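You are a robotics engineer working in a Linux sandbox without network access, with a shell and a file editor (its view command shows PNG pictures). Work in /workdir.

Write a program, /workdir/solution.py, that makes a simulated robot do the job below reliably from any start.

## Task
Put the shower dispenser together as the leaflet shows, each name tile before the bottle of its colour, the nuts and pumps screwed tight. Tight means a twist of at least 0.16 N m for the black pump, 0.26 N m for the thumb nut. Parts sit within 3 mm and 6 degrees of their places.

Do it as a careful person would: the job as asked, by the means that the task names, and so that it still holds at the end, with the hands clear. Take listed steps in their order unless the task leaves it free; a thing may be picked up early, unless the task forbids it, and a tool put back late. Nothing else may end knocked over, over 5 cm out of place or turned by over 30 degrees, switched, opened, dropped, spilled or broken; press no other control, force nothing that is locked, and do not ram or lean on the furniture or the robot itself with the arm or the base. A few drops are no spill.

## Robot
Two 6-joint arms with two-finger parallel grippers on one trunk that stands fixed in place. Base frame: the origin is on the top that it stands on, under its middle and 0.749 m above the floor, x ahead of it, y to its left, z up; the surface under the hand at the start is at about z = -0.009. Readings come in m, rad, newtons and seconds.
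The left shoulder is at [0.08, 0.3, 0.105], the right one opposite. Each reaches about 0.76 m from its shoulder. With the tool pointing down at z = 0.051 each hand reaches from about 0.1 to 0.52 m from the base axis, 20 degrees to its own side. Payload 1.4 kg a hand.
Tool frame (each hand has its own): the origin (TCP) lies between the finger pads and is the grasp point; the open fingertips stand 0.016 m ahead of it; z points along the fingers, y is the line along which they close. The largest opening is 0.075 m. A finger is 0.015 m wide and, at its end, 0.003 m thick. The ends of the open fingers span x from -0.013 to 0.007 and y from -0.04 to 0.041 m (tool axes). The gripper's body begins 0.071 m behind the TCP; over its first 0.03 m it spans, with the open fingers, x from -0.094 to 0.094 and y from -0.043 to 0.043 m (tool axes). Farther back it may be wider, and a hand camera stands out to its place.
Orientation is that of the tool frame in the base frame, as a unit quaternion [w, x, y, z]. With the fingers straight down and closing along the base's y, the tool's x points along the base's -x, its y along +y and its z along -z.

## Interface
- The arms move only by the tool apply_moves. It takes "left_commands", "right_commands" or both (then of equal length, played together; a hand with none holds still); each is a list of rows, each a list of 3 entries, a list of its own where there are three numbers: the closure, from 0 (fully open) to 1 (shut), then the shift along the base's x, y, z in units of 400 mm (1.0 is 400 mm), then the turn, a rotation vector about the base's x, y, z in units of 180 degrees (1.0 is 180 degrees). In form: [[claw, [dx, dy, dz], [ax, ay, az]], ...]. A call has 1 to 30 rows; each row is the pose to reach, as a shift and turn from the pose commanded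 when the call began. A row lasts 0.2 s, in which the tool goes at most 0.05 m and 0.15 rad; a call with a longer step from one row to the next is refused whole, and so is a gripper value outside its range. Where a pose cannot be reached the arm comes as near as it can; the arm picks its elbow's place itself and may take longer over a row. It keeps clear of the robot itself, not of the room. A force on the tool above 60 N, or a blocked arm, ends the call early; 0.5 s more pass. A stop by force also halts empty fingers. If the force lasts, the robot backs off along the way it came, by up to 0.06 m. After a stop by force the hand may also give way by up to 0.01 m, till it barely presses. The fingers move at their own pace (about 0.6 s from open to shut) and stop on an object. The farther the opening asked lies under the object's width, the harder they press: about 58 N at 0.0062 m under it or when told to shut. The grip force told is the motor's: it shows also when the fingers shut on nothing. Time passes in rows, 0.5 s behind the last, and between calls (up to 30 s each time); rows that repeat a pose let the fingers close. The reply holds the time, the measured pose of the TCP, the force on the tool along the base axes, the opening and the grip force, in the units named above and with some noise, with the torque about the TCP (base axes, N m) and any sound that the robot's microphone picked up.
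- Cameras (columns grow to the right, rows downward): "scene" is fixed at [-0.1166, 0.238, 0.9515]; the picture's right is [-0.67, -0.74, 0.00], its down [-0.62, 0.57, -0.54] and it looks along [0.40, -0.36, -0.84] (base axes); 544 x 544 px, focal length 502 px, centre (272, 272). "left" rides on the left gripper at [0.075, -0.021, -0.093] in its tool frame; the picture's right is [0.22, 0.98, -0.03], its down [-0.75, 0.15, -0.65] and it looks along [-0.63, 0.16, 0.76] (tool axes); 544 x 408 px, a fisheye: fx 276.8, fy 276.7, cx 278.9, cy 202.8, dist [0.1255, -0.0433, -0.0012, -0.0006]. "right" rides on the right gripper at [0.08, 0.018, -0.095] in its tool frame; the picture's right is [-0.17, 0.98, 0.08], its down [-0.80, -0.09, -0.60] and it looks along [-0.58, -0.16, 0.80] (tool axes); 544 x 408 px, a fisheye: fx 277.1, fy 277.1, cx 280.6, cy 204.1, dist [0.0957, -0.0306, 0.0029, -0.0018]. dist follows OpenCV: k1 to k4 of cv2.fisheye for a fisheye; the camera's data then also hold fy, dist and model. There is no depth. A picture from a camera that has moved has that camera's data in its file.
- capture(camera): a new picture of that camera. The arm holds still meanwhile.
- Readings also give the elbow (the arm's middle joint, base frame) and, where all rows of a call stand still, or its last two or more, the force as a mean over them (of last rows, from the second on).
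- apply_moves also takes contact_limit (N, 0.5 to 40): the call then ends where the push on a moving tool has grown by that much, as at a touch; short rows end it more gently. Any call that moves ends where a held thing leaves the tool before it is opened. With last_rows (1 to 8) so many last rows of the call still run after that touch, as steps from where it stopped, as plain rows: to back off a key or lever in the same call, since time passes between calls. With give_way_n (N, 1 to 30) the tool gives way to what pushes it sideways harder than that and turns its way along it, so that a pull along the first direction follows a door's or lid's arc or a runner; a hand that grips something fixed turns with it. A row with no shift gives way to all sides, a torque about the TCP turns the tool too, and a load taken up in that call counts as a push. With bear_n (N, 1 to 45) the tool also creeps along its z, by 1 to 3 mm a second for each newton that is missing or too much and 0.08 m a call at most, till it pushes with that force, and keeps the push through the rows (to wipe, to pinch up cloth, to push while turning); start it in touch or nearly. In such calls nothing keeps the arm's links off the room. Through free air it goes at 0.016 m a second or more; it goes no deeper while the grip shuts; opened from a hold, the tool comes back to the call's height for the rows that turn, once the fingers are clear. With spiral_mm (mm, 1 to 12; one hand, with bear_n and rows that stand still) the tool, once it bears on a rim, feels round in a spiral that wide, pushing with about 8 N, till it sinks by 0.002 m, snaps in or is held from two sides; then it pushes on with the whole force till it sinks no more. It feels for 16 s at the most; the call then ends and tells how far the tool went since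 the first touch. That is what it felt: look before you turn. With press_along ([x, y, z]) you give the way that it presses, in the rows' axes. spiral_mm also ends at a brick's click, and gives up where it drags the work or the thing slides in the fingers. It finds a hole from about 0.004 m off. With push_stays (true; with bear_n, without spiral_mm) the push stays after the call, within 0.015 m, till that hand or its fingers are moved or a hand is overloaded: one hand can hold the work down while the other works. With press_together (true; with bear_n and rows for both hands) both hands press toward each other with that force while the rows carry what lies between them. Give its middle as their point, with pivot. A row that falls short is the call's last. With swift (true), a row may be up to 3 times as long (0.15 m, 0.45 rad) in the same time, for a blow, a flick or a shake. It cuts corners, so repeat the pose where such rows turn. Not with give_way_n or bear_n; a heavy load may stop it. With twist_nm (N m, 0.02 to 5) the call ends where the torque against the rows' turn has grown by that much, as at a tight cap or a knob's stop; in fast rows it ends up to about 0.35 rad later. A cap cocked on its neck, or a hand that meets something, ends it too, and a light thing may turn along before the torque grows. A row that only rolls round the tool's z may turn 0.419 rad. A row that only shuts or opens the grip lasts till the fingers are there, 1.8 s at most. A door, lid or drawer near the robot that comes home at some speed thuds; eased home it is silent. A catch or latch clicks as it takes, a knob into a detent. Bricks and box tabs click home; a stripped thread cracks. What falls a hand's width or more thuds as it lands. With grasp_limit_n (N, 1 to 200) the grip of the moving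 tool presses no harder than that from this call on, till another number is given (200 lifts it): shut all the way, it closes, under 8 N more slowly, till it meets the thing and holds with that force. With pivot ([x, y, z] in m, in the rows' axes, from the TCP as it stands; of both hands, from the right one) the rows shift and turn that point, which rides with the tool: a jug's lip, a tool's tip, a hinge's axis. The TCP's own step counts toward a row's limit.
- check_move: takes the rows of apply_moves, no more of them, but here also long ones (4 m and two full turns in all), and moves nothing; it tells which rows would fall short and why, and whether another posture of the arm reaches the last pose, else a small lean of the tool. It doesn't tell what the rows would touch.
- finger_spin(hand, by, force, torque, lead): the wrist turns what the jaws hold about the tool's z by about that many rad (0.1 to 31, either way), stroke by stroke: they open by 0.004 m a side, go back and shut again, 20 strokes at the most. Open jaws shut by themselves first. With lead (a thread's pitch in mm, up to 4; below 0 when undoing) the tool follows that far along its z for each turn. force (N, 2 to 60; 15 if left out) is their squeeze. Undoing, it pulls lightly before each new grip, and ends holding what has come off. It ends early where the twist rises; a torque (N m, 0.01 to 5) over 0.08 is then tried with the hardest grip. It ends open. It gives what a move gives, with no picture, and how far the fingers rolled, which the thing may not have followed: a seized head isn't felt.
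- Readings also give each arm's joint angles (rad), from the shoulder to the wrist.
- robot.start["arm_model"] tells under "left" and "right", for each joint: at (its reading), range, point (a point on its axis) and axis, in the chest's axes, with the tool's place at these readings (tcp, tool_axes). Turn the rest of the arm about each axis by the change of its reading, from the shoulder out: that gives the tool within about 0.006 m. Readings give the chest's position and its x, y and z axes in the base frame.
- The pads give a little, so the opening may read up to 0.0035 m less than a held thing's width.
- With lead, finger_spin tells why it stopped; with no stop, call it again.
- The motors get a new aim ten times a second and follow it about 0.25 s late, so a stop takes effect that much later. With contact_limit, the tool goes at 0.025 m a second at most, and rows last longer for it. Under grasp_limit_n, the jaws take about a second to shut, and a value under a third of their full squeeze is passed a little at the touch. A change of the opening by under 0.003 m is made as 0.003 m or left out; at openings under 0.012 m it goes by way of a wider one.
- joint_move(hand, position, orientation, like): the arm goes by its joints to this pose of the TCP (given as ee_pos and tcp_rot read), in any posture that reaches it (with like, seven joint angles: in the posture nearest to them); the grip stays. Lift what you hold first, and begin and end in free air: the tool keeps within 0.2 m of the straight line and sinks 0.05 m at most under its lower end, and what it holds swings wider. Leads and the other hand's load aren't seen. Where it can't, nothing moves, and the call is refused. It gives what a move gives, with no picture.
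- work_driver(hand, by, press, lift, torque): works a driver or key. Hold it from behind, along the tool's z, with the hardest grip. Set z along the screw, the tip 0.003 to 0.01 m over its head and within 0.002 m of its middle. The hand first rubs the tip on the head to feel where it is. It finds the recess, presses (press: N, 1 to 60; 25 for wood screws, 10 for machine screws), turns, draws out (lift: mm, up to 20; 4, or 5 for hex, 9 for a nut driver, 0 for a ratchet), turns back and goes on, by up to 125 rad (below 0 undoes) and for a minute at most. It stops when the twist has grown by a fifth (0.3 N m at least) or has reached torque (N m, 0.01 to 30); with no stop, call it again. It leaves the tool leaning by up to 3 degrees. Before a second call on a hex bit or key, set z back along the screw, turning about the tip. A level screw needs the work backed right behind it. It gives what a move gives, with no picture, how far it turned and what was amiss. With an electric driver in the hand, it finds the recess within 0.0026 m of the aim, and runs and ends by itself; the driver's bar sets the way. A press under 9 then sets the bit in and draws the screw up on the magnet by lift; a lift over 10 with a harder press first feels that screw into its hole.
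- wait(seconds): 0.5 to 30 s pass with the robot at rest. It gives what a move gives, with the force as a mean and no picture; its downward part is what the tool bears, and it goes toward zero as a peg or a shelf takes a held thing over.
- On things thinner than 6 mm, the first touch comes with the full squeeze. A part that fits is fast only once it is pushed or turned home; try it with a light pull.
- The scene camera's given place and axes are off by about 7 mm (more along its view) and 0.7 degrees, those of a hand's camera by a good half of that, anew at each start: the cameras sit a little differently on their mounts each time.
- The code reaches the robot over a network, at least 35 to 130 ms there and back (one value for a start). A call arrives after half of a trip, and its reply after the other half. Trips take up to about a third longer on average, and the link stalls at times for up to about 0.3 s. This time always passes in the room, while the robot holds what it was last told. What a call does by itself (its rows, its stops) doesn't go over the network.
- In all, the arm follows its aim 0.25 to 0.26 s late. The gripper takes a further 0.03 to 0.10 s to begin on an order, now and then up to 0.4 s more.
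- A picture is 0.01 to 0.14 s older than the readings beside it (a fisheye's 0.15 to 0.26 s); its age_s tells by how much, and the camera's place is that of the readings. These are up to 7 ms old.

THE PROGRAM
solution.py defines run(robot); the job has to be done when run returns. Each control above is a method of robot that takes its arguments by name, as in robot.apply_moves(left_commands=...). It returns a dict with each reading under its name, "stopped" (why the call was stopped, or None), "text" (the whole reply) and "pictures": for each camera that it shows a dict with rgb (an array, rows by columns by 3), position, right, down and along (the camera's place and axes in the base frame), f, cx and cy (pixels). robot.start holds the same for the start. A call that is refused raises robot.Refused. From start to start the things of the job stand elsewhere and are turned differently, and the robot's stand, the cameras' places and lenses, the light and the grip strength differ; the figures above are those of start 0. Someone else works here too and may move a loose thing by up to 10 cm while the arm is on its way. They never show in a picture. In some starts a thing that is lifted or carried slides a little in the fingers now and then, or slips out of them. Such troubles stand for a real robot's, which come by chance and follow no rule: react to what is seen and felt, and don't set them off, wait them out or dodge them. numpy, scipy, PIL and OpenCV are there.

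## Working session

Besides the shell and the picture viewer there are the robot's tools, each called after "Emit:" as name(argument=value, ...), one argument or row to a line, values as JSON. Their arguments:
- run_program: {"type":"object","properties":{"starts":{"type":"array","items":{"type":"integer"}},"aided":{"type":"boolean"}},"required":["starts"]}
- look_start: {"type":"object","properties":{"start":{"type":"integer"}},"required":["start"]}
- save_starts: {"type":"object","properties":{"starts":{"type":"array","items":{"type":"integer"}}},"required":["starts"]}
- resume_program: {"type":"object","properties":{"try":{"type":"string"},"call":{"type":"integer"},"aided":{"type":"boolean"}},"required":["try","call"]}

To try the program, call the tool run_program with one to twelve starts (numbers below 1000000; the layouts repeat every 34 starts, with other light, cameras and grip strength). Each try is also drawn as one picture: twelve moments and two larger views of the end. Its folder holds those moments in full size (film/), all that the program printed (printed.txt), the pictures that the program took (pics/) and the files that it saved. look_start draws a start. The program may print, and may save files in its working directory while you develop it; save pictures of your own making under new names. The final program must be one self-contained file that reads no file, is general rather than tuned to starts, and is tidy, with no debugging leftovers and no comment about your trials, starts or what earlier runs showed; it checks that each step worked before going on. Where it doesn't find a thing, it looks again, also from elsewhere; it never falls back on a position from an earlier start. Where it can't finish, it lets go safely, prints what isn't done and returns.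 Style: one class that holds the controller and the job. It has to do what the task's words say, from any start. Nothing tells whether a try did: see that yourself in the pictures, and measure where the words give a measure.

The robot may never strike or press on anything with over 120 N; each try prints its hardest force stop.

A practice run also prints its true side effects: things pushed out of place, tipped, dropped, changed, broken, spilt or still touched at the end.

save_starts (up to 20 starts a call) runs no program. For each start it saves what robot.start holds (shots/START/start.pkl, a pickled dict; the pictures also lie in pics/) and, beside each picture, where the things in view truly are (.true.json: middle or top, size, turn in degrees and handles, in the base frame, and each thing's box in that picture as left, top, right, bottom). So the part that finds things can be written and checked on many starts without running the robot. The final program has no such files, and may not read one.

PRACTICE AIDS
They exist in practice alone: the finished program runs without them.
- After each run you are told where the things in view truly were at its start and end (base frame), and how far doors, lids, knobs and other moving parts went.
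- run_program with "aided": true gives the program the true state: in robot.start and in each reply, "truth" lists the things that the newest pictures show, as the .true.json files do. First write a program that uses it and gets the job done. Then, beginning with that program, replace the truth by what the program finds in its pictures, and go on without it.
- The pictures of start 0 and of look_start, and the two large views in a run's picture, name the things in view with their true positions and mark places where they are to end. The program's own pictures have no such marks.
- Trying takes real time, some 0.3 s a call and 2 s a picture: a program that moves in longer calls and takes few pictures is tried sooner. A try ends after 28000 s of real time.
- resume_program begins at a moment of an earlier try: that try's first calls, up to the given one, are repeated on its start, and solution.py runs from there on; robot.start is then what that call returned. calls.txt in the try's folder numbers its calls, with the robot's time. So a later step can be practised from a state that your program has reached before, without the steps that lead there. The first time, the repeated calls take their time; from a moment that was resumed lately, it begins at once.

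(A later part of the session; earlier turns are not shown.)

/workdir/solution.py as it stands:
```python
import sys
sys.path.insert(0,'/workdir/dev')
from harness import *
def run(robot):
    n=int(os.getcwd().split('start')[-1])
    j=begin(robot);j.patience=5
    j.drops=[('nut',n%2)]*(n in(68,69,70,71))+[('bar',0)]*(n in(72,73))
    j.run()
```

```bash
cd /workdir && cat sm.sh lg.sh build.py && ./sm.sh 043
```

```text
# sm.sh RUN : one short block per start
for d in /workdir/runs/$1_start*; do echo "== ${d##*_}: $(grep -h "PECK" $d/log.txt | awk '{printf "%s%s%s ", substr($4,1,1), $7, ($8=="True"?"":"!")}') | $(grep -h TIGHT $d/log.txt | awk '{printf "%s ", $5}') | $(grep -h END $d/log.txt | cut -d' ' -f2,5-)"; grep -h "RETRY\|MISHAP\|MOVED\|GIVEUP\|UNSEATED\|SEARCH\|heard\|stopped" $d/log.txt | cut -c1-140 | head -${2:-8}; done
# lg.sh RUN_startK [from-call] [to-call] [exclude-regex]
awk -v a=${2:-0} -v b=${3:-99999} '{ if ($1+0>0) n=$1+0; if (n>=a && n<=b) print }' /workdir/runs/$1/log.txt | grep -v "${4:-zzzz}" | sed 's/out of reach, approached as far as the arm can//; s/-0\.0\b/0/g; s/\b0\.0\b/0/g' | cut -c1-150
"""python build.py -> dev/sol.py (the final program); `python build.py final` also copies it to solution.py"""
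import glob,sys,re
parts=[open(f).read().strip('\n') for f in sorted(glob.glob('/workdir/src/*.py'))]
s=''
for p in parts: s+=('' if not s else '\n\n' if p.startswith('    ') else '\n\n\n')+p
s+='\n';compile(s,'sol','exec')
open('/workdir/dev/sol.py','w').write(s)
if 'final' in sys.argv: open('/workdir/solution.py','w').write(s)
print(s.count('\n'),'lines; long:',[i+1 for i,l in enumerate(s.split('\n')) if len(l)>120])
== start68: b1 b1 b1 b2 b1 n1 n1 p1 p3 p1 p1 p1 p1 t1 t1 t1  | 6.78 6.80 2.18 2.19 2.19  | t3575 229 {}
364 t783 SEARCH nut 3 missing 1 -> 0
   #379 apply_moves heard: thud
386 t832 MISHAP nut the nut is not in the fingers as it should be @ advance fit insert sight see_held check_grip
699 t1515 SEARCH nut 32 missing 1 -> 0
== start69: b1 b1 b4 b2 b1 n1 n1 n1 p1 p1 p1 p1 p1 p5 t8 t2 t4  | 6.85 6.90 1.71 1.72 1.72  | t4521 451 {}
85 t186 SEARCH pump 38 missing 3 -> 1
   #618 apply_moves heard: thud
622 t1348 MISHAP nut the nut is not in the fingers as it should be @ advance put_down see_held check_grip
707 t1502 SEARCH nut 36 missing 1 -> 0
750 t1585 UNSEATED thumb nut (-0 1) foot 128 yaw 269 tilt 180 want foot 128
750 t1585 MISHAP nut the nut does not sit in its place @ advance fit confirm
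855 t1794 SEARCH nut 35 missing 1 -> 1
855 t1794 SEARCH nut 35 missing 1 -> 0
== start70: b1 b1 b1 b1 b2 n1 n1 p1 p2 p1 p2 p1 p4 t1 t1 t1  | 5.25 5.24 1.73 1.74 1.75  | t3425 270 {}
340 t702 MISHAP nut the nut is not in the fingers as it should be @ advance fit insert sight see_held check_grip
630 t1274 SEARCH nut 36 missing 1 -> 0
726 t1475 SEARCH nut 36 missing 1 -> 1
726 t1475 SEARCH nut 36 missing 1 -> 1
749 t1553 SEARCH nut 46 missing 1 -> 0
== start71: b1 b1 b1 b1 b1 n1 n1 n1 p1 p1 p1 p1 p1 p1 t1 t8! t5 t1  | 5.11 5.11 2.35 2.35 2.35  | t4226 304 {}
523 t1147 MISHAP nut the nut is not in the fingers as it should be @ advance fit insert sight see_held check_grip
611 t1316 SEARCH nut 36 missing 1 -> 0
726 t1576 SEARCH nut 36 missing 1 -> 0
777 t1678 UNSEATED thumb nut (-1 -0) foot 131 yaw 236 tilt 180 want foot 133
777 t1678 MISHAP nut the nut does not sit in its place @ advance fit confirm
879 t1878 SEARCH nut 36 missing 1 -> 0
1834 t3955 RETRY tile
== start72: b1 b1 b1 b1 b1 n1 n1 p1 p4 p1 p1 p1 p1 t1 t1 t2  | 6.31 6.33 1.88 1.88 1.87  | t3534 244 {}
308 t698 MISHAP bar the bar is not in the fingers as it should be @ advance fit insert sight see_held check_grip
386 t843 SEARCH bar 32 missing 1 -> 0
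== start73: b1 b1 b1 b1 b1 n3 n2 p1 p1 p1 p1 p1 p1 t1 t1 t1  | 5.31 5.32 1.89 1.89 1.89  | t3650 314 {}
272 t632 MISHAP bar the bar is not in the fingers as it should be @ advance fit insert sight see_held check_grip
354 t791 SEARCH bar 34 missing 1 -> 0
431 t944 MISHAP nut there is no clear way for the left arm @ advance take travel route
719 t1533 MISHAP nut there is no clear way for the left arm @ advance take travel route
735 t1576 MISHAP nut there is no clear way for the left arm @ advance take travel route
751 t1620 MISHAP nut there is no clear way for the left arm @ advance take travel route
993 t2158 SEARCH pump 3 missing 1 -> 0
1306 t2894 MISHAP pump there is no clear way for the right arm @ advance take travel route
== start74: b1 b1 b1 b1 b1 n1 n2 p1 p1 p1 p2 p1 p2 t1 t1 t2  | 5.93 5.93 2.16 2.17 2.16  | t3609 276 {}
== start75: b2 b1 b1 b1 b1 n1 n1 p1 p2 p1 p2 p1 p8! p1 p4 t4 t2 t1  | 6.03 6.05 2.29 2.30 2.30  | t3389 252 {}
1300 t2681 RETRY pump
== start76: b1 b1 b1 b1 b1 n1 n1 p1 p1 p1 p1 p1 p1 t1 t1 t1  | 7.32 7.33 2.02 1.99 1.99  | t3428 261 {}
328 t718 SEARCH nut 3 missing 1 -> 0
== start77: b1 b1 b1 b1 b1 n1 n3 p1 p1 p1 p2 p1 p3 t1 t1 t1  | 7.24 7.21 2.00 2.00 2.00  | t3694 294 {}
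588 t1238 MISHAP nut the nut is not where it was @ advance take
606 t1298 MISHAP nut the nut is not where it was @ advance take
== start78: b1 b1 b1 b1 b1 n2 n1 p1 p1 p1 p1 p1 p3 t6 t2 t1 t8! t2  | 5.94 5.94 1.77 1.74 1.68  | t4890 486 {}
83 t184 SEARCH pump 37 missing 3 -> 1
867 t1875 SEARCH pump 3 missing 1 -> 1
867 t1875 SEARCH pump 3 missing 1 -> 0
   MOVED dispenser stand (0.321, 0.24, 0.069) [0.315, 0.238, 0.069] call 975
   MOVED dispenser stand (0.315, 0.238, 0.069) [0.31, 0.24, 0.069] call 1011
1276 t2771 SEARCH pump 32 missing 1 -> 1
1276 t2771 SEARCH pump 32 missing 1 -> 1
1299 t2875 SEARCH pump 42 missing 1 -> 0
== start79: b1 b1 b2 b1 b1 n1 n1 p1 p1 p1 p2 p1 p1 t2 t1 t7  | 6.35 6.35 2.25 2.24 2.26  | t3326 240 {}
1218 t2504 MISHAP pump there is no clear way for the right arm @ advance fit travel route
   MOVED dispenser stand (0.33, -0.207, 0.06) [0.331, -0.201, 0.06] call 1377
   MOVED dispenser stand (0.331, -0.201, 0.06) [0.332, -0.197, 0.06] call 1388
   MOVED dispenser stand (0.332, -0.197, 0.06) [0.333, -0.192, 0.06] call 1401
```

```bash
cd /workdir && cat src/70_handling.py src/80_job.py
```

```text
    # ------------------------------------------------------------ handling

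    def take(self, move):
        """Grip the part after a last look at it."""
        arm, part, back = move.arm, move.part, shift(z=-GRIPS[move.part.kind].back)
        self.move, part.inspected = move, False
        if np.isinf(move.cost):
            raise RuntimeError("the %s is out of reach" % part.kind)
        self.open_to(arm, move.width + SPARE)
        self.travel(arm, joint_angles(arm.base, part.pose @ move.grip @ back))
        views = [self.look(arm)]
        if part.seat is not None:
            self.set_stand(self.see_stand(views, False))
            part.pose = self.see_seated(views, part, 0.001)
        elif (shows(views[0], part, self.besides(part))
              and self.refit(views, part, (0.008, 0.004, 0.002)) < 0.7 * STOCK[part.kind][1]):
            raise RuntimeError("the %s is not where it was" % part.kind)
        move.origin, goal = part.pose, part.pose @ move.grip
        self.settle(arm, goal @ back, 0.002)
        self.glide(arm, goal)
        self.settle(arm, goal)
        if length(gap(arm.tool, goal)[:3]) > 0.005:
            self.glide(arm, goal @ back)
            raise RuntimeError("something keeps the fingers from the %s" % part.kind)
        if part.kind == "tile" and abs(part.pose[2, 1]) > 0.9:
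            tips = carry(arm.tool[None], finger_balls(arm.opening))[0]
            self.dip(arm, (tips[:, 2] - tips[:, 3]).min() - centre_of(part)[2] + 0.006)
        slack = gap(invert(move.grip), invert(arm.tool) @ part.pose) * [1, 0, 1, 0, 1, 0]
        arm.part, arm.width, arm.grasp = part, move.width, invert(nudge(invert(move.grip), slack))
        self.open_to(arm, 0)
        self.check_grip(arm)

    def holds(self, arm):
        return -min(0.005, 0.8 * arm.width) < arm.opening - arm.width < 0.003

    def check_grip(self, arm):
        if not self.holds(arm):
            raise RuntimeError("the %s is not in the fingers as it should be" % arm.part.kind)

    def edge_away(self, arm, goal):
        """Glide toward the goal as far as the arm reaches and comes no nearer to anything than it should."""
        q = np.r_[[arm.q], joint_angles(arm.base, between(arm.tool, goal, 0.008))]
        free = self.clearances(arm, q, self.besides(arm.part))
        fine = (self.room(arm, q) > -0.06) & (free > np.minimum(free[0], 0) - 0.004).all(1)
        if fine[1]:
            self.follow(arm, q[1:][np.logical_and.accumulate(fine[1:])])

    def let_go(self, arm):
        part, arm.part = arm.part, None
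        self.open_to(arm, max(arm.width, arm.opening) + SPARE)
        self.edge_away(arm, arm.tool @ shift(z=-GRIPS[part.kind].back))

    def see_held(self, arm, views, anew=True):
        """Correct the held part's pose in the fingers; anew, also where it has clearly slid or swung between them."""
        self.check_grip(arm)
        part, axes, blockers = arm.part, arm.tool[:3, :3], self.besides(arm.part)
        steps = np.kron(np.eye(2), axes)
        steps[:3, 3:] = np.cross(axes.T, part.pose[:3, 3] - arm.tool[:3, 3]).T
        lone = sum(shows(view, part, blockers) for view in views) < 2
        wobble = {"bottle": 0.01 * (not lone), "tile": 0.03}.get(part.kind, 0.01)
        spread = steps * [0.001, 0.0005, 0.001, wobble, 0.02, wobble]
        slides = {(x, 0, z, 0, 0, 0): 1.6 for x in (0, -4, 4, -8, 8) for z in (0, -4, 4, 8)}
        slides |= {(0, 0, 0, 0, swing, 0): 1.6 for swing in (-12, -8, -4, 4, 8, 12)}
        slides |= {(*-sunk * axes[2] * [1, 0, 1], 0, 0, 0): min(sunk, 1)
                   for sunk in np.arange(0, min(21, 300 * part.shape.radius), 4)}
        fits = [(fit_outline(views, part.shape, nudge(part.pose, spread @ slide), spread, (0.004, 0.002, 0.001),
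                             blockers, 0.02), doubt) for slide, doubt in slides.items() if anew or not doubt]
        best = fits[np.argmax([fit.share - doubt * (0.8 / (fit.count + 1) ** 0.5 + 0.13 * lone)
                               for fit, doubt in fits])][0]
        part.pose, arm.grasp = best.pose, invert(best.pose) @ arm.tool
        return best.share

    def put_down(self, arm, spot):
        """Set the held part on the table; if it is left to tip over, it has to be found anew."""
        part = arm.part
        self.travel(arm, joint_angles(arm.base, shift(z=LIFT) @ spot @ arm.grasp))
        if part.kind != "pump":
            self.see_held(arm, [self.look(arm)])
        self.glide(arm, shift(z=-0.002) @ spot @ arm.grasp, 0.005)
        self.settle(arm, shift(z=-0.002) @ spot @ arm.grasp, 0.002)
        self.let_go(arm)
        part.pose = spot
        if -0.9 < spot[2, 2] < -0.2:
            self.things = self.besides(part)

    def watch(self, arm, level):
        """Bring the other hand's camera to where it sees the held part from the side, down to this level."""
        part, hand, (_, across, ahead, place) = arm.part, hand_of(arm), arm.tool[:3].T
        point, marks = 0.3 * place + 0.7 * apply(part.pose, level * Z)[0], apply(part.pose, part.shape.edges[::9, :3])

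        def dislike(ways):
            seen = np.mean([~hidden_by(hand.shape, hand.pose, mark, point + 0.2 * ways, 0.001) for mark in marks], 0)
            return -4 * np.abs(ways @ across) - ways @ ahead - 25 * np.minimum(seen, 0.3)

        _, other, q = self.viewpoint(self.other(arm), point, 0.18 - level / 2, dislike, self.besides(part))
        self.open_to(other, 0.013)
        with contextlib.suppress(RuntimeError):
            self.travel(other, q)

    def sight(self, arm, seat, anew=True):
        """Look at the held part and the stand together, with the other hand too if that stands by.

        For a pump, the stand counts as being where its bottle is. A round part's seat turns with the part.
        """
        on_bottle, grasp = arm.part.kind == "pump", arm.grasp
        views = [self.look(eye) for eye in (arm, self.other(arm)) if not self.parked(eye)]
        self.set_stand(self.see_stand(views[:1], not on_bottle))
        for view in views[1:]:
            view.pose = self.stand.pose @ invert(self.see_stand([view], not on_bottle)) @ view.pose
        self.see_held(arm, views, anew)
        if arm.part.kind in THREADS:
            seat[:] = seat @ turn("z", yaw_of(grasp @ invert(arm.grasp)))
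        if on_bottle:
            bottle = min(self.fitted("bottle"), key=lambda bottle: abs(bottle.seat[0, 3] - seat[0, 3]))
            self.set_stand(self.see_seated(views, bottle, 0.0003) @ invert(bottle.seat))

    def height_over(self, arm, seat):
        """How far the held part is over its seat; for the bar, its higher end."""
        pose = invert(self.stand.pose) @ arm.part.pose
        return pose[2, 3] - seat[2, 3] + abs(pose[2, 0]) * POST_X * (arm.part.kind == "bar")

    def hover(self, arm, aim, level, tolerance):
        """Hold the part where a short dip brings it to the aim, most exactly so at this level of the part.

        What the shoulder alone can make good counts little.
        """
        goal, point = self.stand.pose @ aim @ arm.grasp, apply(invert(arm.grasp), level * Z)[0]
        q = joint_angles(arm.base, goal)
        if not self.room(arm, q) > -0.04:
            raise RuntimeError("the seat is out of reach with this grip")
        sweep = jacobian(arm.base, q, apply(goal, point)[0])[:3, 1]
        q[1] += (0.002 + 4 * tolerance) / sweep[2]
        weights = np.diag([1, 1, 0.25, 0.02, 0.02, GRIPS[arm.part.kind].lever])
        weights[:2, 2] = -sweep[:2] / sweep[2]
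        goal = tool_pose(arm.base, q)
        self.settle(arm, goal, tolerance, point, weights)
        if length((apply(goal, point) - apply(arm.tool, point))[0] * [1, 1, 0.5]) > 0.0075:
            raise RuntimeError("something keeps the %s from its place" % arm.part.kind)

    def peck(self, arm, seat, mouth, level, play):
        """Dip the part at the mouth, each time a little farther aside, until it goes in; says whether it did."""
        inside = max(mouth - 0.004, mouth / 2)
        for n in range(8):
            aside = 0.55 * play * n ** 0.5 * np.exp(2.4j * n)
            askew = turn("z", 2 * DEG * np.sin(2.1 * n) * (n > 1 and arm.part.kind == "tile"))
            self.sight(arm, seat)
            self.hover(arm, shift(aside.real, aside.imag, mouth) @ seat @ askew, level, 0.4 * play)
            self.dip(arm, max(self.height_over(arm, seat) - mouth, 0) + 0.004)
            if self.height_over(arm, seat) > mouth - 0.001:
                self.dip(arm, 0.006)
            for _ in range(3):
                before = self.height_over(arm, seat)
                if before > inside - 0.002:
                    self.glide(arm, shift(z=-min(mouth, 0.007) - 0.002) @ arm.tool, 0.003)
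                if self.height_over(arm, seat) > before - 0.0018:
                    break
            if self.height_over(arm, seat) < inside + 0.002:
                self.sight(arm, seat, False)
                if self.height_over(arm, seat) < inside:
                    return True
            top = max(self.height_over(arm, seat), mouth)
            self.glide(arm, self.stand.pose @ shift(z=top + 0.009) @ seat @ arm.grasp, 0.005)
        return False

    def lower(self, arm, seat, height):
        """Lower the part bit by bit to this height over its seat, as long as it follows."""
        before = np.inf
        while height + 0.001 < self.height_over(arm, seat) < before - 0.002:
            before = self.height_over(arm, seat)
            self.glide(arm, self.stand.pose @ shift(z=max(before - 0.016, height)) @ seat @ arm.grasp, 0.005)

    def insert(self, arm, seat):
        """Aim the part by sight and work it down into its seat; says whether it got there."""
        for n, (mouth, level, play) in enumerate(self.scale * np.array(GRIPS[arm.part.kind].mouths)):
            if n:
                self.park(self.other(arm))
                self.lower(arm, seat, mouth + 0.006)
                if self.height_over(arm, seat) > mouth + 0.015:
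                    return False
            self.watch(arm, level)
            if not n:
                self.sight(arm, seat)
                self.hover(arm, shift(z=mouth) @ seat, level, 0.0012)
            if not self.peck(arm, seat, mouth, level, play):
                return False
        slide = BAR_SLIDE * (arm.part.kind == "bar")
        self.lower(arm, seat, slide - 0.002)
        return max(self.height_over(arm, seat) - slide, length(gap(self.stand.pose @ seat, arm.part.pose)[:2])) < 0.005

    def withdraw(self, arm, seat):
        """Raise the held part out of its seat; says whether it is clear of it."""
        for _ in range(4):
            depth = rise_of(arm.part, self.scale) - self.height_over(arm, seat)
            if depth < 0.005 or length(gap(self.stand.pose @ seat, arm.part.pose)[:2]) > 0.03:
                return True
            self.edge_away(arm, shift(z=depth + 0.003) @ arm.tool)
        return False

    def fit(self, arm, seat):
        """Carry the held part to its seat, put it in and see that it is there."""
        part, rise = arm.part, shift(z=rise_of(arm.part, self.scale))
        self.travel(arm, joint_angles(arm.base, rise @ self.stand.pose @ seat @ arm.grasp))
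        for _ in range(3):
            if self.insert(arm, seat):
                self.let_go(arm)
                part.seat = upright(seat)
                return self.confirm(part)
            self.withdraw(arm, seat)
        raise RuntimeError("the %s does not go in" % part.kind)

    def fit_at_seat(self, views, part):
        """The best fit of a part that should be in its seat but may have stuck beside the mouth."""
        stuck = turn("z", np.arange(6))[:, :3, 0] * 0.004 + GRIPS[part.kind].mouths[-1][0] * Z
        fits = [fit_outline(views, part.shape, shift(*offset) @ part.pose, flat(0.002, 0.03, up, 0.02),
                            (0.004, 0.003, 0.002), self.besides(part))
                for offsets, up in (([0 * Z], 0.0005), (stuck, 0.003)) for offset in offsets]
        return max(fits, key=lambda fit: fit.share + 0.05 * (fit is fits[0]))

    def confirm(self, part):
        """Check that the part sits in its seat; if it doesn't, it counts as loose again unless it is screwed fast."""
        views = []
        for _ in range(2):
            top = apply(self.stand.pose @ part.seat, part.shape.high * Z)[0]
            views += self.look_at(top, 0.13 + part.shape.radius, 2, part)
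            self.set_stand(self.see_stand(views))
            fit = self.fit_at_seat(views, part)
            miss, part.pose = gap(part.pose, fit.pose), fit.pose
            if fit.share > 0.7 * STOCK[part.kind][1] and length(miss[:3]) < 0.004 and length(miss[3:5]) < 6 * DEG:
                if part.kind == "pump":
                    nozzle = yaw_of(invert(self.stand.pose) @ best_roll(views, part, self.besides(part)))
                    part.seat = shift(*part.seat[:3, 3]) @ turn("z", nozzle)
                return self.set_stand(self.stand.pose)
        if not (part.tight and part.turned):
            part.seat, part.turned = None, 0.0
        raise RuntimeError("the %s does not sit in its place" % part.kind)

    def stroke(self, move):
        """Grip the seated part, turn it clockwise and let go; says whether the twist that it needs was reached."""
        arm, part, thread = move.arm, move.part, THREADS[move.part.kind]
        self.take(move)
        start, axis = arm.tool, shift(*part.pose[:3, 3])
        angles = np.linspace(0, move.angle, int(move.angle / thread.pace) + 2)[:30]
        aims = joint_angles(arm.base, axis @ turn("z", -angles) @ invert(axis) @ start)
        aims = aims[np.logical_and.accumulate(self.room(arm, aims) > -0.03)]
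        if len(aims) < 2:
            raise RuntimeError("the wrist can't turn the %s from here" % part.kind)
        lead = 0.8 * lead_for(arm, aims[1:], np.tanh(np.diff(aims, axis=0) / 0.0033))
        resisted = self.send(arm, aims[1:] + lead, twist_nm=TWIST_MARGIN * thread.torque)
        turned = (0.5 - yaw_of(arm.tool @ invert(start))) % (2 * np.pi) - 0.5
        shares = np.minimum([part.turned, part.turned + turned], 2 * np.pi * thread.turns) / (2 * np.pi * thread.turns)
        part.seat = part.seat @ self.scaled(0, 0, thread.travel * (shares[0] - shares[1]))
        part.seat = part.seat @ turn("z", -turned * (part.kind == "pump"))
        part.turned += turned
        self.let_go(arm)
        self.set_stand(self.stand.pose)
        return resisted

    def screw(self, part):
        """Turn the seated part down its thread until two strokes in a row meet the twist asked for almost at once."""
        run_down, resisted, firm = 2 * np.pi * THREADS[part.kind].turns, False, 0
        for _ in range(70):
            before = part.turned
            resisted = self.stroke(self.plan_stroke(part, 2 if resisted else 8))
            firm = (firm + 1) * (resisted and part.turned - before < 0.3)
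            if firm > 1 or part.turned > run_down + 4 * np.pi * (len(part.failures) + 1):
                break
        part.tight = firm > 1 and (part.turned > 0.7 * run_down or len(part.failures) > 2)
        self.confirm(part)
        if not part.tight:
            raise RuntimeError("the %s does not come tight as it should" % part.kind)
        print("A %s is tight after %.2f turns." % (part.kind, part.turned / (2 * np.pi)))
    # ------------------------------------------------------------ the steps

    def choices(self, kind):
        """The loose parts of this kind, each with the seat that it would go to next."""
        seats = [self.scaled(*place) for place in SEATS[kind]]
        if kind in COLOURED:
            by_colour = sorted(self.all_of(kind), key=lambda part: part.redness)
            return [(part, seats[place]) for part, place in zip(by_colour, self.order) if part.seat is None]
        empty = [seat for seat in seats if all(abs(part.seat[0, 3] - seat[0, 3]) > 0.01 for part in self.fitted(kind))]
        return [(part, seat) for part in self.loose(kind) for seat in empty[:1 if len(empty) > 2 else 2]]

    def left_to_do(self, kind):
        return len(SEATS[kind]) - sum(part.tight for part in self.fitted(kind))

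    def pumps_in_the_way(self, move):
        """The pumps that have to go aside before this move: from behind the stand, or from a nut."""
        kind, near = move.part.kind, np.r_[centre_of(move.part), 0.03][None, None]
        return [pump for pump in self.loose("pump") if len(pump.failures) < 4
                and (kind == "bottle" and self.behind_stand(centre_of(pump))
                     or kind == "nut" and move.cost > 12 and clearance(near, pump) < 0)]

    def advance(self, kind):
        """Do the next thing for the parts of this kind."""
        for part in self.fitted(kind):
            if not part.tight:
                return self.screw(part)
        self.locate(kind)
        for part, seat in self.choices(kind):
            miss = invert(self.stand.pose @ seat) @ part.pose
            if length(miss[:3, 3]) < 0.004 and miss[2, 2] > 0.99:
                part.seat = seat @ turn("z", yaw_of(miss))
                return self.confirm(part)
        move = min((self.plan(part, seat) for part, seat in self.choices(kind)), key=lambda move: move.cost)
        if self.pumps_in_the_way(move):
            self.locate("pump")
            for pump in self.pumps_in_the_way(move)[:1]:
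                move = self.plan(pump, self.scaled(*SEATS["pump"][0]), True)
        self.take(move)
        self.glide(move.arm, shift(z=LIFT) @ move.arm.tool)
        for place in SEATS[move.part.kind]:
            self.withdraw(move.arm, self.scaled(*place))
        if move.spot is None:
            return self.fit(move.arm, move.seat)
        return self.put_down(move.arm, move.spot)

    def free_hands(self):
        """Put down what a hand still carries, on the table or in its seat; forget the place of what it has lost."""
        move = self.move
        if not (move and move.arm.part):
            return
        arm, part = move.arm, move.part
        lifted = part.seat is None and length(gap(move.origin, part.pose)[:3]) > 0.008
        if lifted and not self.holds(arm):
            self.things = self.besides(part)
        elif lifted and self.withdraw(arm, move.seat):
            spots = np.r_[[move.origin], self.free_spots(part, move.origin)]
            costs = self.access(arm, part, spots @ arm.grasp, arm.width, LIFT) + self.random.random(len(spots))
            self.put_down(arm, spots[np.argmin(np.r_[99, costs[1:]])])
        elif lifted:
            self.lower(arm, move.seat, 0)
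        if arm.part:
            self.let_go(arm)

    def complete(self, kind):
        """Fit all parts of this kind, taking up the work anew after each mishap."""
        mishaps, upset = 0, False
        for _ in range(40):
            if not self.left_to_do(kind):
                return
            try:
                if upset:
                    self.free_hands()
                    self.relocate_stand()
                upset, self.move = False, None
                self.advance(kind)
            except (RuntimeError, self.robot.Refused) as mishap:
                print("Mishap:", mishap)
                mishaps, upset = mishaps + (1 if self.move else 4), True
                if self.move:
                    self.move.part.failures.append((self.move.arm, self.move.arm.tool))
                if mishaps > 11:
                    break
        raise RuntimeError("giving up on the %ss" % kind)

    def run(self):
        """Do the job, leave the hands clear and say what isn't done."""
        steps = [self.take_stock] + [functools.partial(self.complete, kind) for kind in SEATS]
        for stage in (steps, [self.free_hands], *([functools.partial(self.park, arm)] for arm in self.arms)):
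            try:
                for step in stage:
                    step()
            except (RuntimeError, self.robot.Refused) as reason:
                print("Stopped:", reason)
        undone = ["%d x %s" % (self.left_to_do(kind), kind) for kind in SEATS if self.left_to_do(kind)]
        print("Not done: " + ", ".join(undone) if undone else "The dispenser is assembled.")


def run(robot):
    DispenserAssembly(robot).run()
```

```bash
cd /workdir && cat src/60_seeing.py src/25_parts.py
```

```text
    # ------------------------------------------------------------ seeing

    def look(self, arm):
        """A picture from the hand's camera, with the camera's true pose."""
        view = make_view(self.robot.capture(camera=arm.name)["pictures"][arm.name])
        view.arm, view.opening, view.reading, view.pose = arm, arm.opening, arm.reading, arm.tool @ arm.camera
        view.terms = error_terms(arm.reading, arm.heading)
        view.free, view.blockers = free_mask(view), [hand_of(self.other(arm))]
        return view

    def viewpoint(self, arm, point, distance, dislike, blockers):
        """Cost and joint angles of a good place to see the point from; dislike rates the directions from it."""
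        around, tilt, far, roll, up, aside = self.random.uniform(
            (-np.pi, 0.1, 0.85, -np.pi, -0.45, -0.4), (np.pi, 1.3, 1.6, np.pi, -0.15, 0.4), (2500, 6)).T
        cameras = (shift(*point) @ turn("z", around) @ turn("y", tilt + np.pi) @ shift(z=-far * distance)
                   @ turn("z", roll) @ turn("x", up) @ turn("y", aside))
        q = joint_angles(arm.base, cameras @ invert(arm.camera))
        cost = far + dislike(unit(cameras[:, :3, 3] - point)) + 0.1 * length(q - arm.q)
        for thing in blockers:
            cost += 2 * hidden_by(thing.shape, thing.pose, point, cameras[:, :3, 3], 0.003)
        fit = np.flatnonzero((self.room(arm, q) > 0) & (np.abs(q[:, 0]) < 1.7))
        fit = fit[self.clearances(arm, q[fit], self.things).min(1) > 0.03]
        return min(((cost[n], arm, q[n]) for n in fit), key=lambda option: option[0], default=(np.inf, arm, PARKED))

    def look_at(self, point, distance, count, excepted=None, arms=None):
        """Pictures of the point from different sides."""
        views = []

        def dislike(ways):
            return (np.arccos(ways[:, 2]) - 0.5) ** 2 + sum(
                np.maximum(0.7 - length(ways - unit(view.pose[:3, 3] - point)), 0) for view in views)

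        for _ in range(count):
            options = [self.viewpoint(arm, point, distance, dislike, self.besides(excepted))
                       for arm in arms or self.arms]
            _, arm, q = min(options, key=lambda option: option[0] + 0.4 * self.parked(option[1]))
            with contextlib.suppress(RuntimeError):
                self.travel(arm, q)
                views.append(self.look(arm))
        return views

    def survey(self, views):
        """Add pictures of the table from high up, from all postures that the walls allow and that are new."""
        for arm in self.arms:
            for q in (np.r_[swing, posture] for posture, swings in SURVEY for swing in swings):
                options = q + arm.trim[:6] - np.outer(np.arange(0, 0.6, 0.1), [arm.side, 0, 0, 0, 0, 0])
                for q in options[self.clearances(arm, options, self.things).min(1) > 0.025][:1]:
                    if all(view.arm is not arm or length(view.reading - q) > 0.3 for view in views):
                        self.travel(arm, q)
                        if arm.opening > 0.016:
                            self.open_to(arm, 0.013)
                        views.append(self.look(arm))

    def refit(self, views, thing, reaches=(0.006, 0.004, 0.003)):
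        """Correct the pose of a thing that lies loose, and say what share of its outline is there.

        A single view changes the pose only a little, unless it shows clearly that the thing has moved.
        """
        blockers = self.besides(thing)
        views = best_views(views, thing, blockers)
        if len(views) > 1:
            up = {"pump": 0.003, "bar": 0.003, "tile": 0, "tile holder": 0}.get(thing.kind, 0.001)
            spread = flat(reaches[0], 0.15, up, 0.12 if thing.kind == "pump" else 0.005)
            if thing.kind == "bar":
                spread = np.c_[spread, np.r_[0 * Z, 0.06 * thing.pose[:3, 1]]]
            fit = fit_outline(views, thing.shape, thing.pose, spread, reaches, blockers)
            if thing.kind in ("pump", "bottle") and fit.share > 0.25:
                thing.pose = fit.pose
                fit = fit_outline(views, thing.shape, best_roll(views, thing, blockers), spread, reaches, blockers)
        else:
            near, far = (fit_outline(views, thing.shape, thing.pose, spread, reaches, blockers)
                         for spread in (flat(0.002, 0.003), flat(reaches[0], 0.15)))
            fit = far if far.share > near.share + 0.2 else near
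        thing.pose = fit.pose
        if thing.kind == "pump" and len(views) > 1:
            return min(fit.share, fit.marked_share)
        return max(fit.share, (fit.share + fit.marked_share) / 2 * (thing.kind == "bottle"))

    def measure_stand(self, views, stand, reaches):
        """Correct the stand's pose and size, and say what share of its outline is there."""
        blockers = self.besides(stand)
        fit = fit_outline(best_views(views, stand, blockers, 12), stand.shape, stand.pose, flat(0.005, 0.05),
                          reaches, blockers, 0.05)
        stand.pose, stand.shape = fit.pose, make_shape([(stand.shape.solids, stand.shape.edges)], fit.factor)
        return fit.share

    def all_of(self, *kinds):
        return [thing for thing in self.things if thing.kind in kinds]

    def missing(self, kind):
        return STOCK[kind][0] - len(self.all_of(kind))

    def adopt(self, views, kind, poses):
        """Add things of this kind near those of the poses that the views bear out."""
        guesses = [make_thing(kind, pose, self.scale) for pose in poses]
        shares = [self.refit(views, guess) for guess in guesses]
        for share, guess in sorted(zip(shares, guesses), key=lambda pair: -pair[0]):
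            core = np.r_[corners_of(guess)[0].mean(0), 0][None, None]
            taken = any(clearance(core, thing)[0] < 0.013 * (thing.kind == kind) - 0.005 for thing in self.things)
            if share > STOCK[kind][1] and self.missing(kind) and not taken:
                guess.redness = redness_of(best_views(views, guess, self.things), guess, self.things)
                if kind not in COLOURED or all(abs(twin.redness - guess.redness) > 0.15 for twin in self.all_of(kind)):
                    self.things.append(guess)

    def search(self, views, kind, ways=1, raised=False):
        """Look through the views for what is missing of this kind, lying in its usual way or in more ways.

        It is sought on the table or, raised, on top of other things and in its seats.
        """
        holders = self.all_of("tile holder") * (kind == "tile")
        poses = [holder.pose @ self.scaled(x, 0, 0.0057) for holder in holders for x in PLACES]
        if self.missing(kind):
            shape, count = make_thing(kind, None, self.scale).shape, 2 if raised else 8
            finders = [(likely_poses, count * self.missing(kind))] + [(poses_by_darkness, count)] * (kind == "pump")
            floors = {0: bare_area(self.table, self.things)}
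            if raised:
                floors = raised_areas(self.all_of("stand", "pump holder", "tile holder", "bar", "bottle"))
                poses += [self.stand.pose @ self.scaled(*place) for place in SEATS[kind]]
            for rest in rests_of(kind, self.scale)[:ways * (ways > 1 or not holders)]:
                for (height, area), (finder, count) in itertools.product(floors.items(), finders):
                    poses += finder(views, shape, shift(z=height) @ rest, (0, 2 * np.pi), area, self.things, count)
            self.adopt(views, kind, poses)

    def scaled(self, x, y, z):
        return shift(x * self.scale, y * self.scale, z * self.scale)

    def find_stand(self, views):
        """Find the stand, and round it the table and the room that the arms may use."""
        self.things = robot_fixtures(self.arms)
        area = bare_area(None, self.things)
        guesses = [make_thing("stand", pose, scale) for scale in (0.95, 1.05) for pose in likely_poses(
            views, make_thing("stand", None, scale).shape, shift(), FACING, area, self.things, 2)]
        shares = [self.measure_stand(views, guess, (0.012, 0.006, 0.004, 0.003)) for guess in guesses]
        if max(shares) < STOCK["stand"][1]:
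            raise RuntimeError("the stand is not to be seen")
        self.stand, self.table = guesses[np.argmax(shares)], make_thing("table", None)
        area = np.hypot(MAP_X[:, None] - self.stand.pose[0, 3], MAP_Y - self.stand.pose[1, 3]) < 0.1
        self.table.pose = likely_poses(views, self.table.shape, shift(), FACING, area, self.things, 1)[0]
        self.things += [self.stand, make_thing("walls", self.table.pose)]

    def recalibrate(self, views):
        calibrate(self.arms, views, (8, 3))
        self.read(self.reply)
        self.measure_stand(views, self.stand, (0.008, 0.004, 0.002, 0.002))
        self.scale = self.stand.shape.radius / make_thing("stand", None).shape.radius

    def take_stock(self):
        """Calibrate the arms, read the leaflet and find all things."""
        sides = [box((0, side * 1.59, 0), (2, 2, 2), 9) for side in (1, -1)]
        self.things, views = robot_fixtures(self.arms) + [make_thing("walls", shift(), pieces=sides)], []
        for arm in self.arms:
            path = np.array([arm.q, arm.q, arm.q, PARKED])
            path[1:3, 1:4] = (0, 1.3, 1.45), PARKED[1:4]
            self.follow(arm, subdivide(path, 0.04))
        self.survey(views)
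        calibrate(self.arms, views, (32, 10))
        self.read(self.reply)
        self.find_stand(views)
        self.survey(views)
        self.recalibrate(views)
        fit = fit_leaflet(views, self.table, self.things)
        leaflet = make_thing("leaflet", fit.pose, fit.factor)
        self.order = colour_order(best_views(views, leaflet, self.things), leaflet, self.things)
        self.things.append(leaflet)
        for kind in STOCK:
            self.search(views, kind, 1 + (kind == "pump holder"))
        self.things += [make_thing("bar rest", shift(*bar.pose[:2, 3]) @ turn("z", yaw_of(bar.pose)), self.scale)
                        for bar in self.all_of("bar")]
        for arm in self.arms[::-1]:
            for swing, reach in ((0.3, 0.3), (-0.2, 0.42), (-0.8, 0.42), (-0.9, 0.25)):
                spot = arm.base @ turn("z", swing * arm.side) @ shift(reach, 0, -0.1)
                views += self.look_at(spot[:3, 3], 0.2, 2, arms=[arm])
        self.recalibrate(views)
        for thing in self.besides(self.stand):
            if thing.kind in STOCK:
                thing.shape = make_thing(thing.kind, None, self.scale).shape
                self.refit(views, thing, (0.008, 0.004, 0.003))
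        for kind in STOCK:
            self.search(views, kind, 2)

    def loose(self, kind):
        return [thing for thing in self.all_of(kind) if thing.seat is None]

    def fitted(self, *kinds):
        return [thing for thing in self.all_of(*kinds) if thing.seat is not None]

    def inspect(self, kind, views):
        """Look closely at the loose parts of this kind whose poses are in doubt, and forget those that aren't there."""
        for part in self.loose(kind):
            if not part.inspected:
                close = self.look_at(centre_of(part), 0.14 + part.shape.radius, 3, part)
                self.refit(close, part, (0.008, 0.005))
                together = self.refit(close, part, (0.005, 0.003, 0.002))
                singly = [fit_outline([view], part.shape, part.pose, flat(0.002, 0, 0.002), (0.003, 0.002),
                                      self.besides(part)).share for view in close]
                part.inspected = max(together + 0.03, sum(singly) / 3 - 0.1) > STOCK[kind][1]
                if kind == "tile" and part.pose[2, 2] < 0.5:
                    part.pose = name_up(close, part, self.besides(part))
                if kind == "nut" and part.pose[2, 2] > 0.5:
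                    part.pose = boss_down(close, part, self.besides(part))
                if not part.inspected:
                    self.things, views[:] = self.besides(part), close

    def locate(self, kind):
        """Make sure where the parts of this kind are; seek missing ones nearby, then from above, then from low down."""
        views = []
        self.inspect(kind, views)
        for stage in (0, 1, 2, 3, 2, 3)[not views:]:
            if not self.missing(kind) or (stage and self.loose(kind) and kind in THREADS):
                return
            if stage:
                self.survey(views)
            spots = [centre_of(thing) for thing in self.all_of("pump holder") + [self.stand]] * (stage == 2)
            spots += list(self.random.uniform((0.05, -0.65, 0), (0.6, 0.65, 0), (8 * (stage > 2), 3)))
            for spot in spots:
                views += self.look_at(spot * [1, 1, 0] + 0.02 * Z, 0.27, 5 if stage == 2 else 2)
            for raised in (False, True):
                self.search(views, kind, 2, raised)
            self.inspect(kind, views)
        if self.missing(kind):
            raise RuntimeError("a %s is nowhere to be seen" % kind)

    def fit_stand(self, views, pose, reaches):
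        """The fit of the stand, together with the bottles and the bar in it, near this pose."""
        parts = self.fitted("bottle", "bar")
        shape = make_shape([moved(self.stand.shape, 0 * Z)] + [moved(part.shape, part.seat[:3, 3]) for part in parts])
        level = shift(*pose[:2, 3]) @ turn("z", yaw_of(pose))
        return fit_outline(views, shape, level, flat(reaches[0] / 3, 2 * reaches[0], 0.001, 0.002), reaches,
                           self.besides(self.stand, *parts))

    def see_stand(self, views, alone=True):
        """The stand's pose as the views show it; in the end by its outline alone, since the parts in it have play."""
        near, far = (self.fit_stand(views, self.stand.pose, first + (0.006, 0.003, 0.002, 0.001))
                     for first in ((), (0.018, 0.012, 0.008)))
        fit = far if far.share > near.share + 0.15 else near
        if fit.count > 80 and fit.share < 0.2:
            raise RuntimeError("the stand is not where it was")
        return fit_outline(views, self.stand.shape, fit.pose, alone * flat(0.0007, 0.003, 0), (0.002, 0.001),
                           self.besides(self.stand)).pose

    def see_seated(self, views, part, up):
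        """The pose of a part in the stand, within the play that it has there."""
        return fit_outline(views, part.shape, part.pose, flat(0.001, 0, up), (0.002, 0.001), self.besides(part)).pose

    def set_stand(self, pose):
        self.stand.pose = pose
        for part in self.fitted(*SEATS):
            part.pose = pose @ part.seat

    def relocate_stand(self):
        """Find the stand again, in case that it has been moved."""
        views, reaches = self.look_at(centre_of(self.stand), 0.3, 4, self.stand), (0.02, 0.012, 0.006, 0.003)
        fit = self.fit_stand(views, self.stand.pose, reaches)
        if fit.share < 0.45:
            self.survey(views)
            others = self.besides(self.stand, *self.fitted(*SEATS))
            poses = likely_poses(views, self.stand.shape, shift(), FACING, bare_area(self.table, others), others, 6)
            fit = max(fit, *(self.fit_stand(views, pose, reaches) for pose in poses), key=lambda fit: fit.share)
        self.set_stand(fit.pose)
# ---------------------------------------------------------------- the dispenser
# Nominal sizes; one common scale is measured on the stand. The stand's x runs from
# left to right, its y from the name tiles to the bottles. A part's origin is the
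# middle of its underside (for a pump, of its collar's).

PITCH, ROW_Y, SLOT_Y, POST_X = 0.0751, 0.016, -0.0402, 0.1302
FLOOR_Z, PLATE_Z, POST_Z, STUD_Z = 0.008, 0.028, 0.114, 0.13
BODY_Z, NECK_Z, BAR_Z, BOSS_Z, NUT_Z = 0.1044, 0.132, 0.006, 0.004, 0.015
COLLAR_Z, TUBE_Z, TILE_Z = 0.0185, -0.085, 0.034
TABLE_SIZE, LEAFLET_SIZE, LEAFLET_SLOPE = (1.3, 0.85), (0.42, 0.3), 60 * DEG
PLACES = (-PITCH, 0, PITCH)
# The range of turns in which a thing's front faces the robot.
FACING = (-165 * DEG, -15 * DEG)
# Where step 2 shows the three bottles, in parts of the leaflet's half width and of its height.
LEAFLET_BOTTLES = np.array([(-0.32, 0.685, 0), (-0.228, 0.675, 0), (-0.135, 0.665, 0)])
# For each kind of thing: how many there are, and what share of its outline must be seen.
STOCK = {"stand": (1, 0.55), "pump holder": (1, 0.2), "tile holder": (1, 0.35), "bar": (1, 0.56),
         "bottle": (3, 0.42), "tile": (3, 0.35), "pump": (3, 0.38), "nut": (2, 0.33)}
COLOURED = ("bottle", "tile")

# Where the parts come to rest in the stand, in the order of the leaflet.
SEATS = {"bottle": [(x, ROW_Y, FLOOR_Z) for x in PLACES], "bar": [(0, ROW_Y, POST_Z)],
         "nut": [(x, ROW_Y, 0.1266) for x in (-POST_X, POST_X)],
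         "pump": [(x, ROW_Y, 0.1315) for x in (0, -PITCH, PITCH)],
         "tile": [(x, SLOT_Y, 0.016) for x in PLACES]}
# For what is screwed: its turns and its travel till it is home, the twist that it needs, and its turn in each row.
THREADS = {"nut": Record(turns=6.3, travel=0.0066, torque=0.26, pace=0.11),
           "pump": Record(turns=2.0, travel=0.0065, torque=0.16, pace=0.07)}


def pieces_of(kind):
    if kind == "stand":
        pieces = [box((0, 0, PLATE_Z / 2), (0.3, 0.11, PLATE_Z), 0.009)]
        for x in PLACES:
            pieces += [recess((x, ROW_Y, PLATE_Z), 0.0497, 0.0497, 0.0085),
                       recess((x, SLOT_Y, PLATE_Z), 0.0475, 0.0074, 0.008)]
        for x in (-POST_X, POST_X):
            pieces += [cylinder(x, ROW_Y, PLATE_Z, POST_Z, 0.007, 0.01, ends=()),
                       cylinder(x, ROW_Y, POST_Z, STUD_Z, 0.003, 0.005, ends=())]
        return pieces
    if kind == "bottle":
        return [box((0, 0, BODY_Z / 2), (0.0477, 0.0477, BODY_Z), 0.0062, 0.0035),
                cylinder(0, 0, BODY_Z, NECK_Z, 0.011, 0.003, ends=()), rim(NECK_Z * Z, 0.0077, count=36)]
    if kind == "bar":
        strips = ((0, 0.0159, 0.2895, 0.0059), (PITCH / 2, 0, 0.049, 0.026), (0.1164, 0, 0.0567, 0.026))
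        solids = [box((k * x, k * y, BAR_Z / 2), (*size, BAR_Z), 1)[0] for x, y, *size in strips for k in (1, -1)]
        return ([(np.vstack(solids), box((0, 0, BAR_Z / 2), (0.2895, 0.0377, BAR_Z), 0.009)[1])]
                + [rim((x, 0, BAR_Z), 0.013, contrast=ANY) for x in PLACES]
                + [rim((x, 0, BAR_Z), 0.004, count=8) for x in (-POST_X, POST_X)])
    if kind == "nut":
        return [cylinder(0, 0, BOSS_Z, NUT_Z, 0.013, 0.004, YELLOW, count=32), rim(NUT_Z * Z, 0.0032, count=10),
                cylinder(0, 0, 0, BOSS_Z, 0.008, 0.004, YELLOW, (-1,)), rim(0 * Z, 0.0032, -1, count=10)]
    if kind == "pump":
        return [cylinder(0, 0, 0, COLLAR_Z, 0.0154, 0.004, DARK), cylinder(0, 0, 0.034, 0.045, 0.0103, 0.004, DARK),
                cylinder(0, 0, COLLAR_Z, 0.034, 0.0045, 0.014, ends=()),
                cylinder(0, 0, TUBE_Z, 0, 0.0022, 0.005, ANY, (-1,), 6),
                box((0.019, 0, 0.0413), (0.022, 0.0057, 0.0057), 0.003, 0.0024, DARK)]
    if kind == "tile":
        return [box((0, 0, TILE_Z / 2), (0.046, 0.006, TILE_Z), 0.003)]
    if kind == "tile holder":
        return [box((0, 0, 0.008), (0.22, 0.05, 0.016), 0.008, contrast=YELLOW)]
    if kind == "pump holder":
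        return [box(centre, size, 0.01, contrast=YELLOW) for centre, size in (
            ((0, 0, 0.004), (0.21, 0.08, 0.008)), ((0, 0, 0.095), (0.21, 0.05, 0.01)),
            ((-0.1, 0, 0.05), (0.01, 0.05, 0.1)), ((0.1, 0, 0.05), (0.01, 0.05, 0.1)))]
    if kind == "bar rest":
        return [box((x, 0, 0.006), (0.02, 0.05, 0.012), 1) for x in (-0.09, 0.09)]
    if kind == "table":
        return [(box((0, 0, -0.02), TABLE_SIZE + (0.04,), 1)[0], recess(0 * Z, *TABLE_SIZE, 0.02, ANY)[1])]
    if kind == "walls":
        return [box(centre, (2, 2, 2), 9) for centre in ((-1.8, 0, 0), (1.75, 0, 0), (0, 1.42, 0))]
    behind = box((0, LEAFLET_SIZE[1] / 2, -0.05), LEAFLET_SIZE + (0.1,), 1)[0]
    return [(behind, recess((0, LEAFLET_SIZE[1] / 2, 0), *LEAFLET_SIZE, 0.01, LIGHT)[1])]


def rests_of(kind, scale):
    """The ways in which a thing may lie on the table, the usual one first."""
    return {
        "bottle": [shift(), shift(z=0.024 * scale) @ turn("y", 90 * DEG)],
        "bar": [shift(z=0.012 * scale), shift()],
        "nut": [shift(), shift(z=0.013 * scale) @ turn("y", 90 * DEG)],
        "pump": [shift(z=0.018 * scale) @ turn("y", -98 * DEG), shift(z=0.024 * scale) @ turn("y", -92 * DEG)],
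        "tile": [shift(z=0.003 * scale) @ turn("x", 90 * DEG), shift()],
        "pump holder": [shift(), shift(z=0.105 * scale) @ turn("y", 90 * DEG)],
    }.get(kind, [shift()])


def make_thing(kind, pose, scale=1.0, pieces=None):
    """A thing in the room. Once it is fitted, seat is its pose in the stand's frame."""
    return Record(kind=kind, pose=pose, shape=make_shape(pieces or pieces_of(kind), scale), seat=None,
                  inspected=False, failures=[], turned=0.0, tight=kind not in THREADS)


def hand_of(arm):
    """The gripper, as a thing that hides others."""
    fingers = [box((x, sign * (arm.opening + thick) / 2, z), (0.012 - 2 * x, thick, size), 1) for sign in (1, -1)
               for x, z, thick, size in ((-0.006, 0.008, 0.006, 0.018), (-0.017, -0.014, 0.012, 0.028))]
    return make_thing("robot", arm.tool, pieces=fingers + [box((-0.04, 0, -0.13), (0.092, 0.08, 0.204), 1),
                                                           box((0.05, 0, -0.115), (0.12, 0.07, 0.05), 1)])


def robot_fixtures(arms):
    """The scene camera's pole and the arms' feet."""
    ends = [cylinder(x, 0, bottom, top, radius, 1) for x, bottom, top, radius in (
        (0, 0, 0.065, 0.058), (0, 0, 0.12, 0.044), (-0.155, 0.52, 1, 0.07))]
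    foot = [box((0, 0, -0.08), size, 1) for size in ((0.048, 0.228, 0.08), (0.088, 0.2, 0.08), (0.088, 0.11, 0.18))]
    return [make_thing("robot", shift(), pieces=ends),
            make_thing("robot", shift(z=0.105) @ turn("y", -0.346), pieces=[cylinder(0, 0, 0, 0.46, 0.027, 1)]),
            *(make_thing("robot", arm.base, pieces=foot) for arm in arms)]
```

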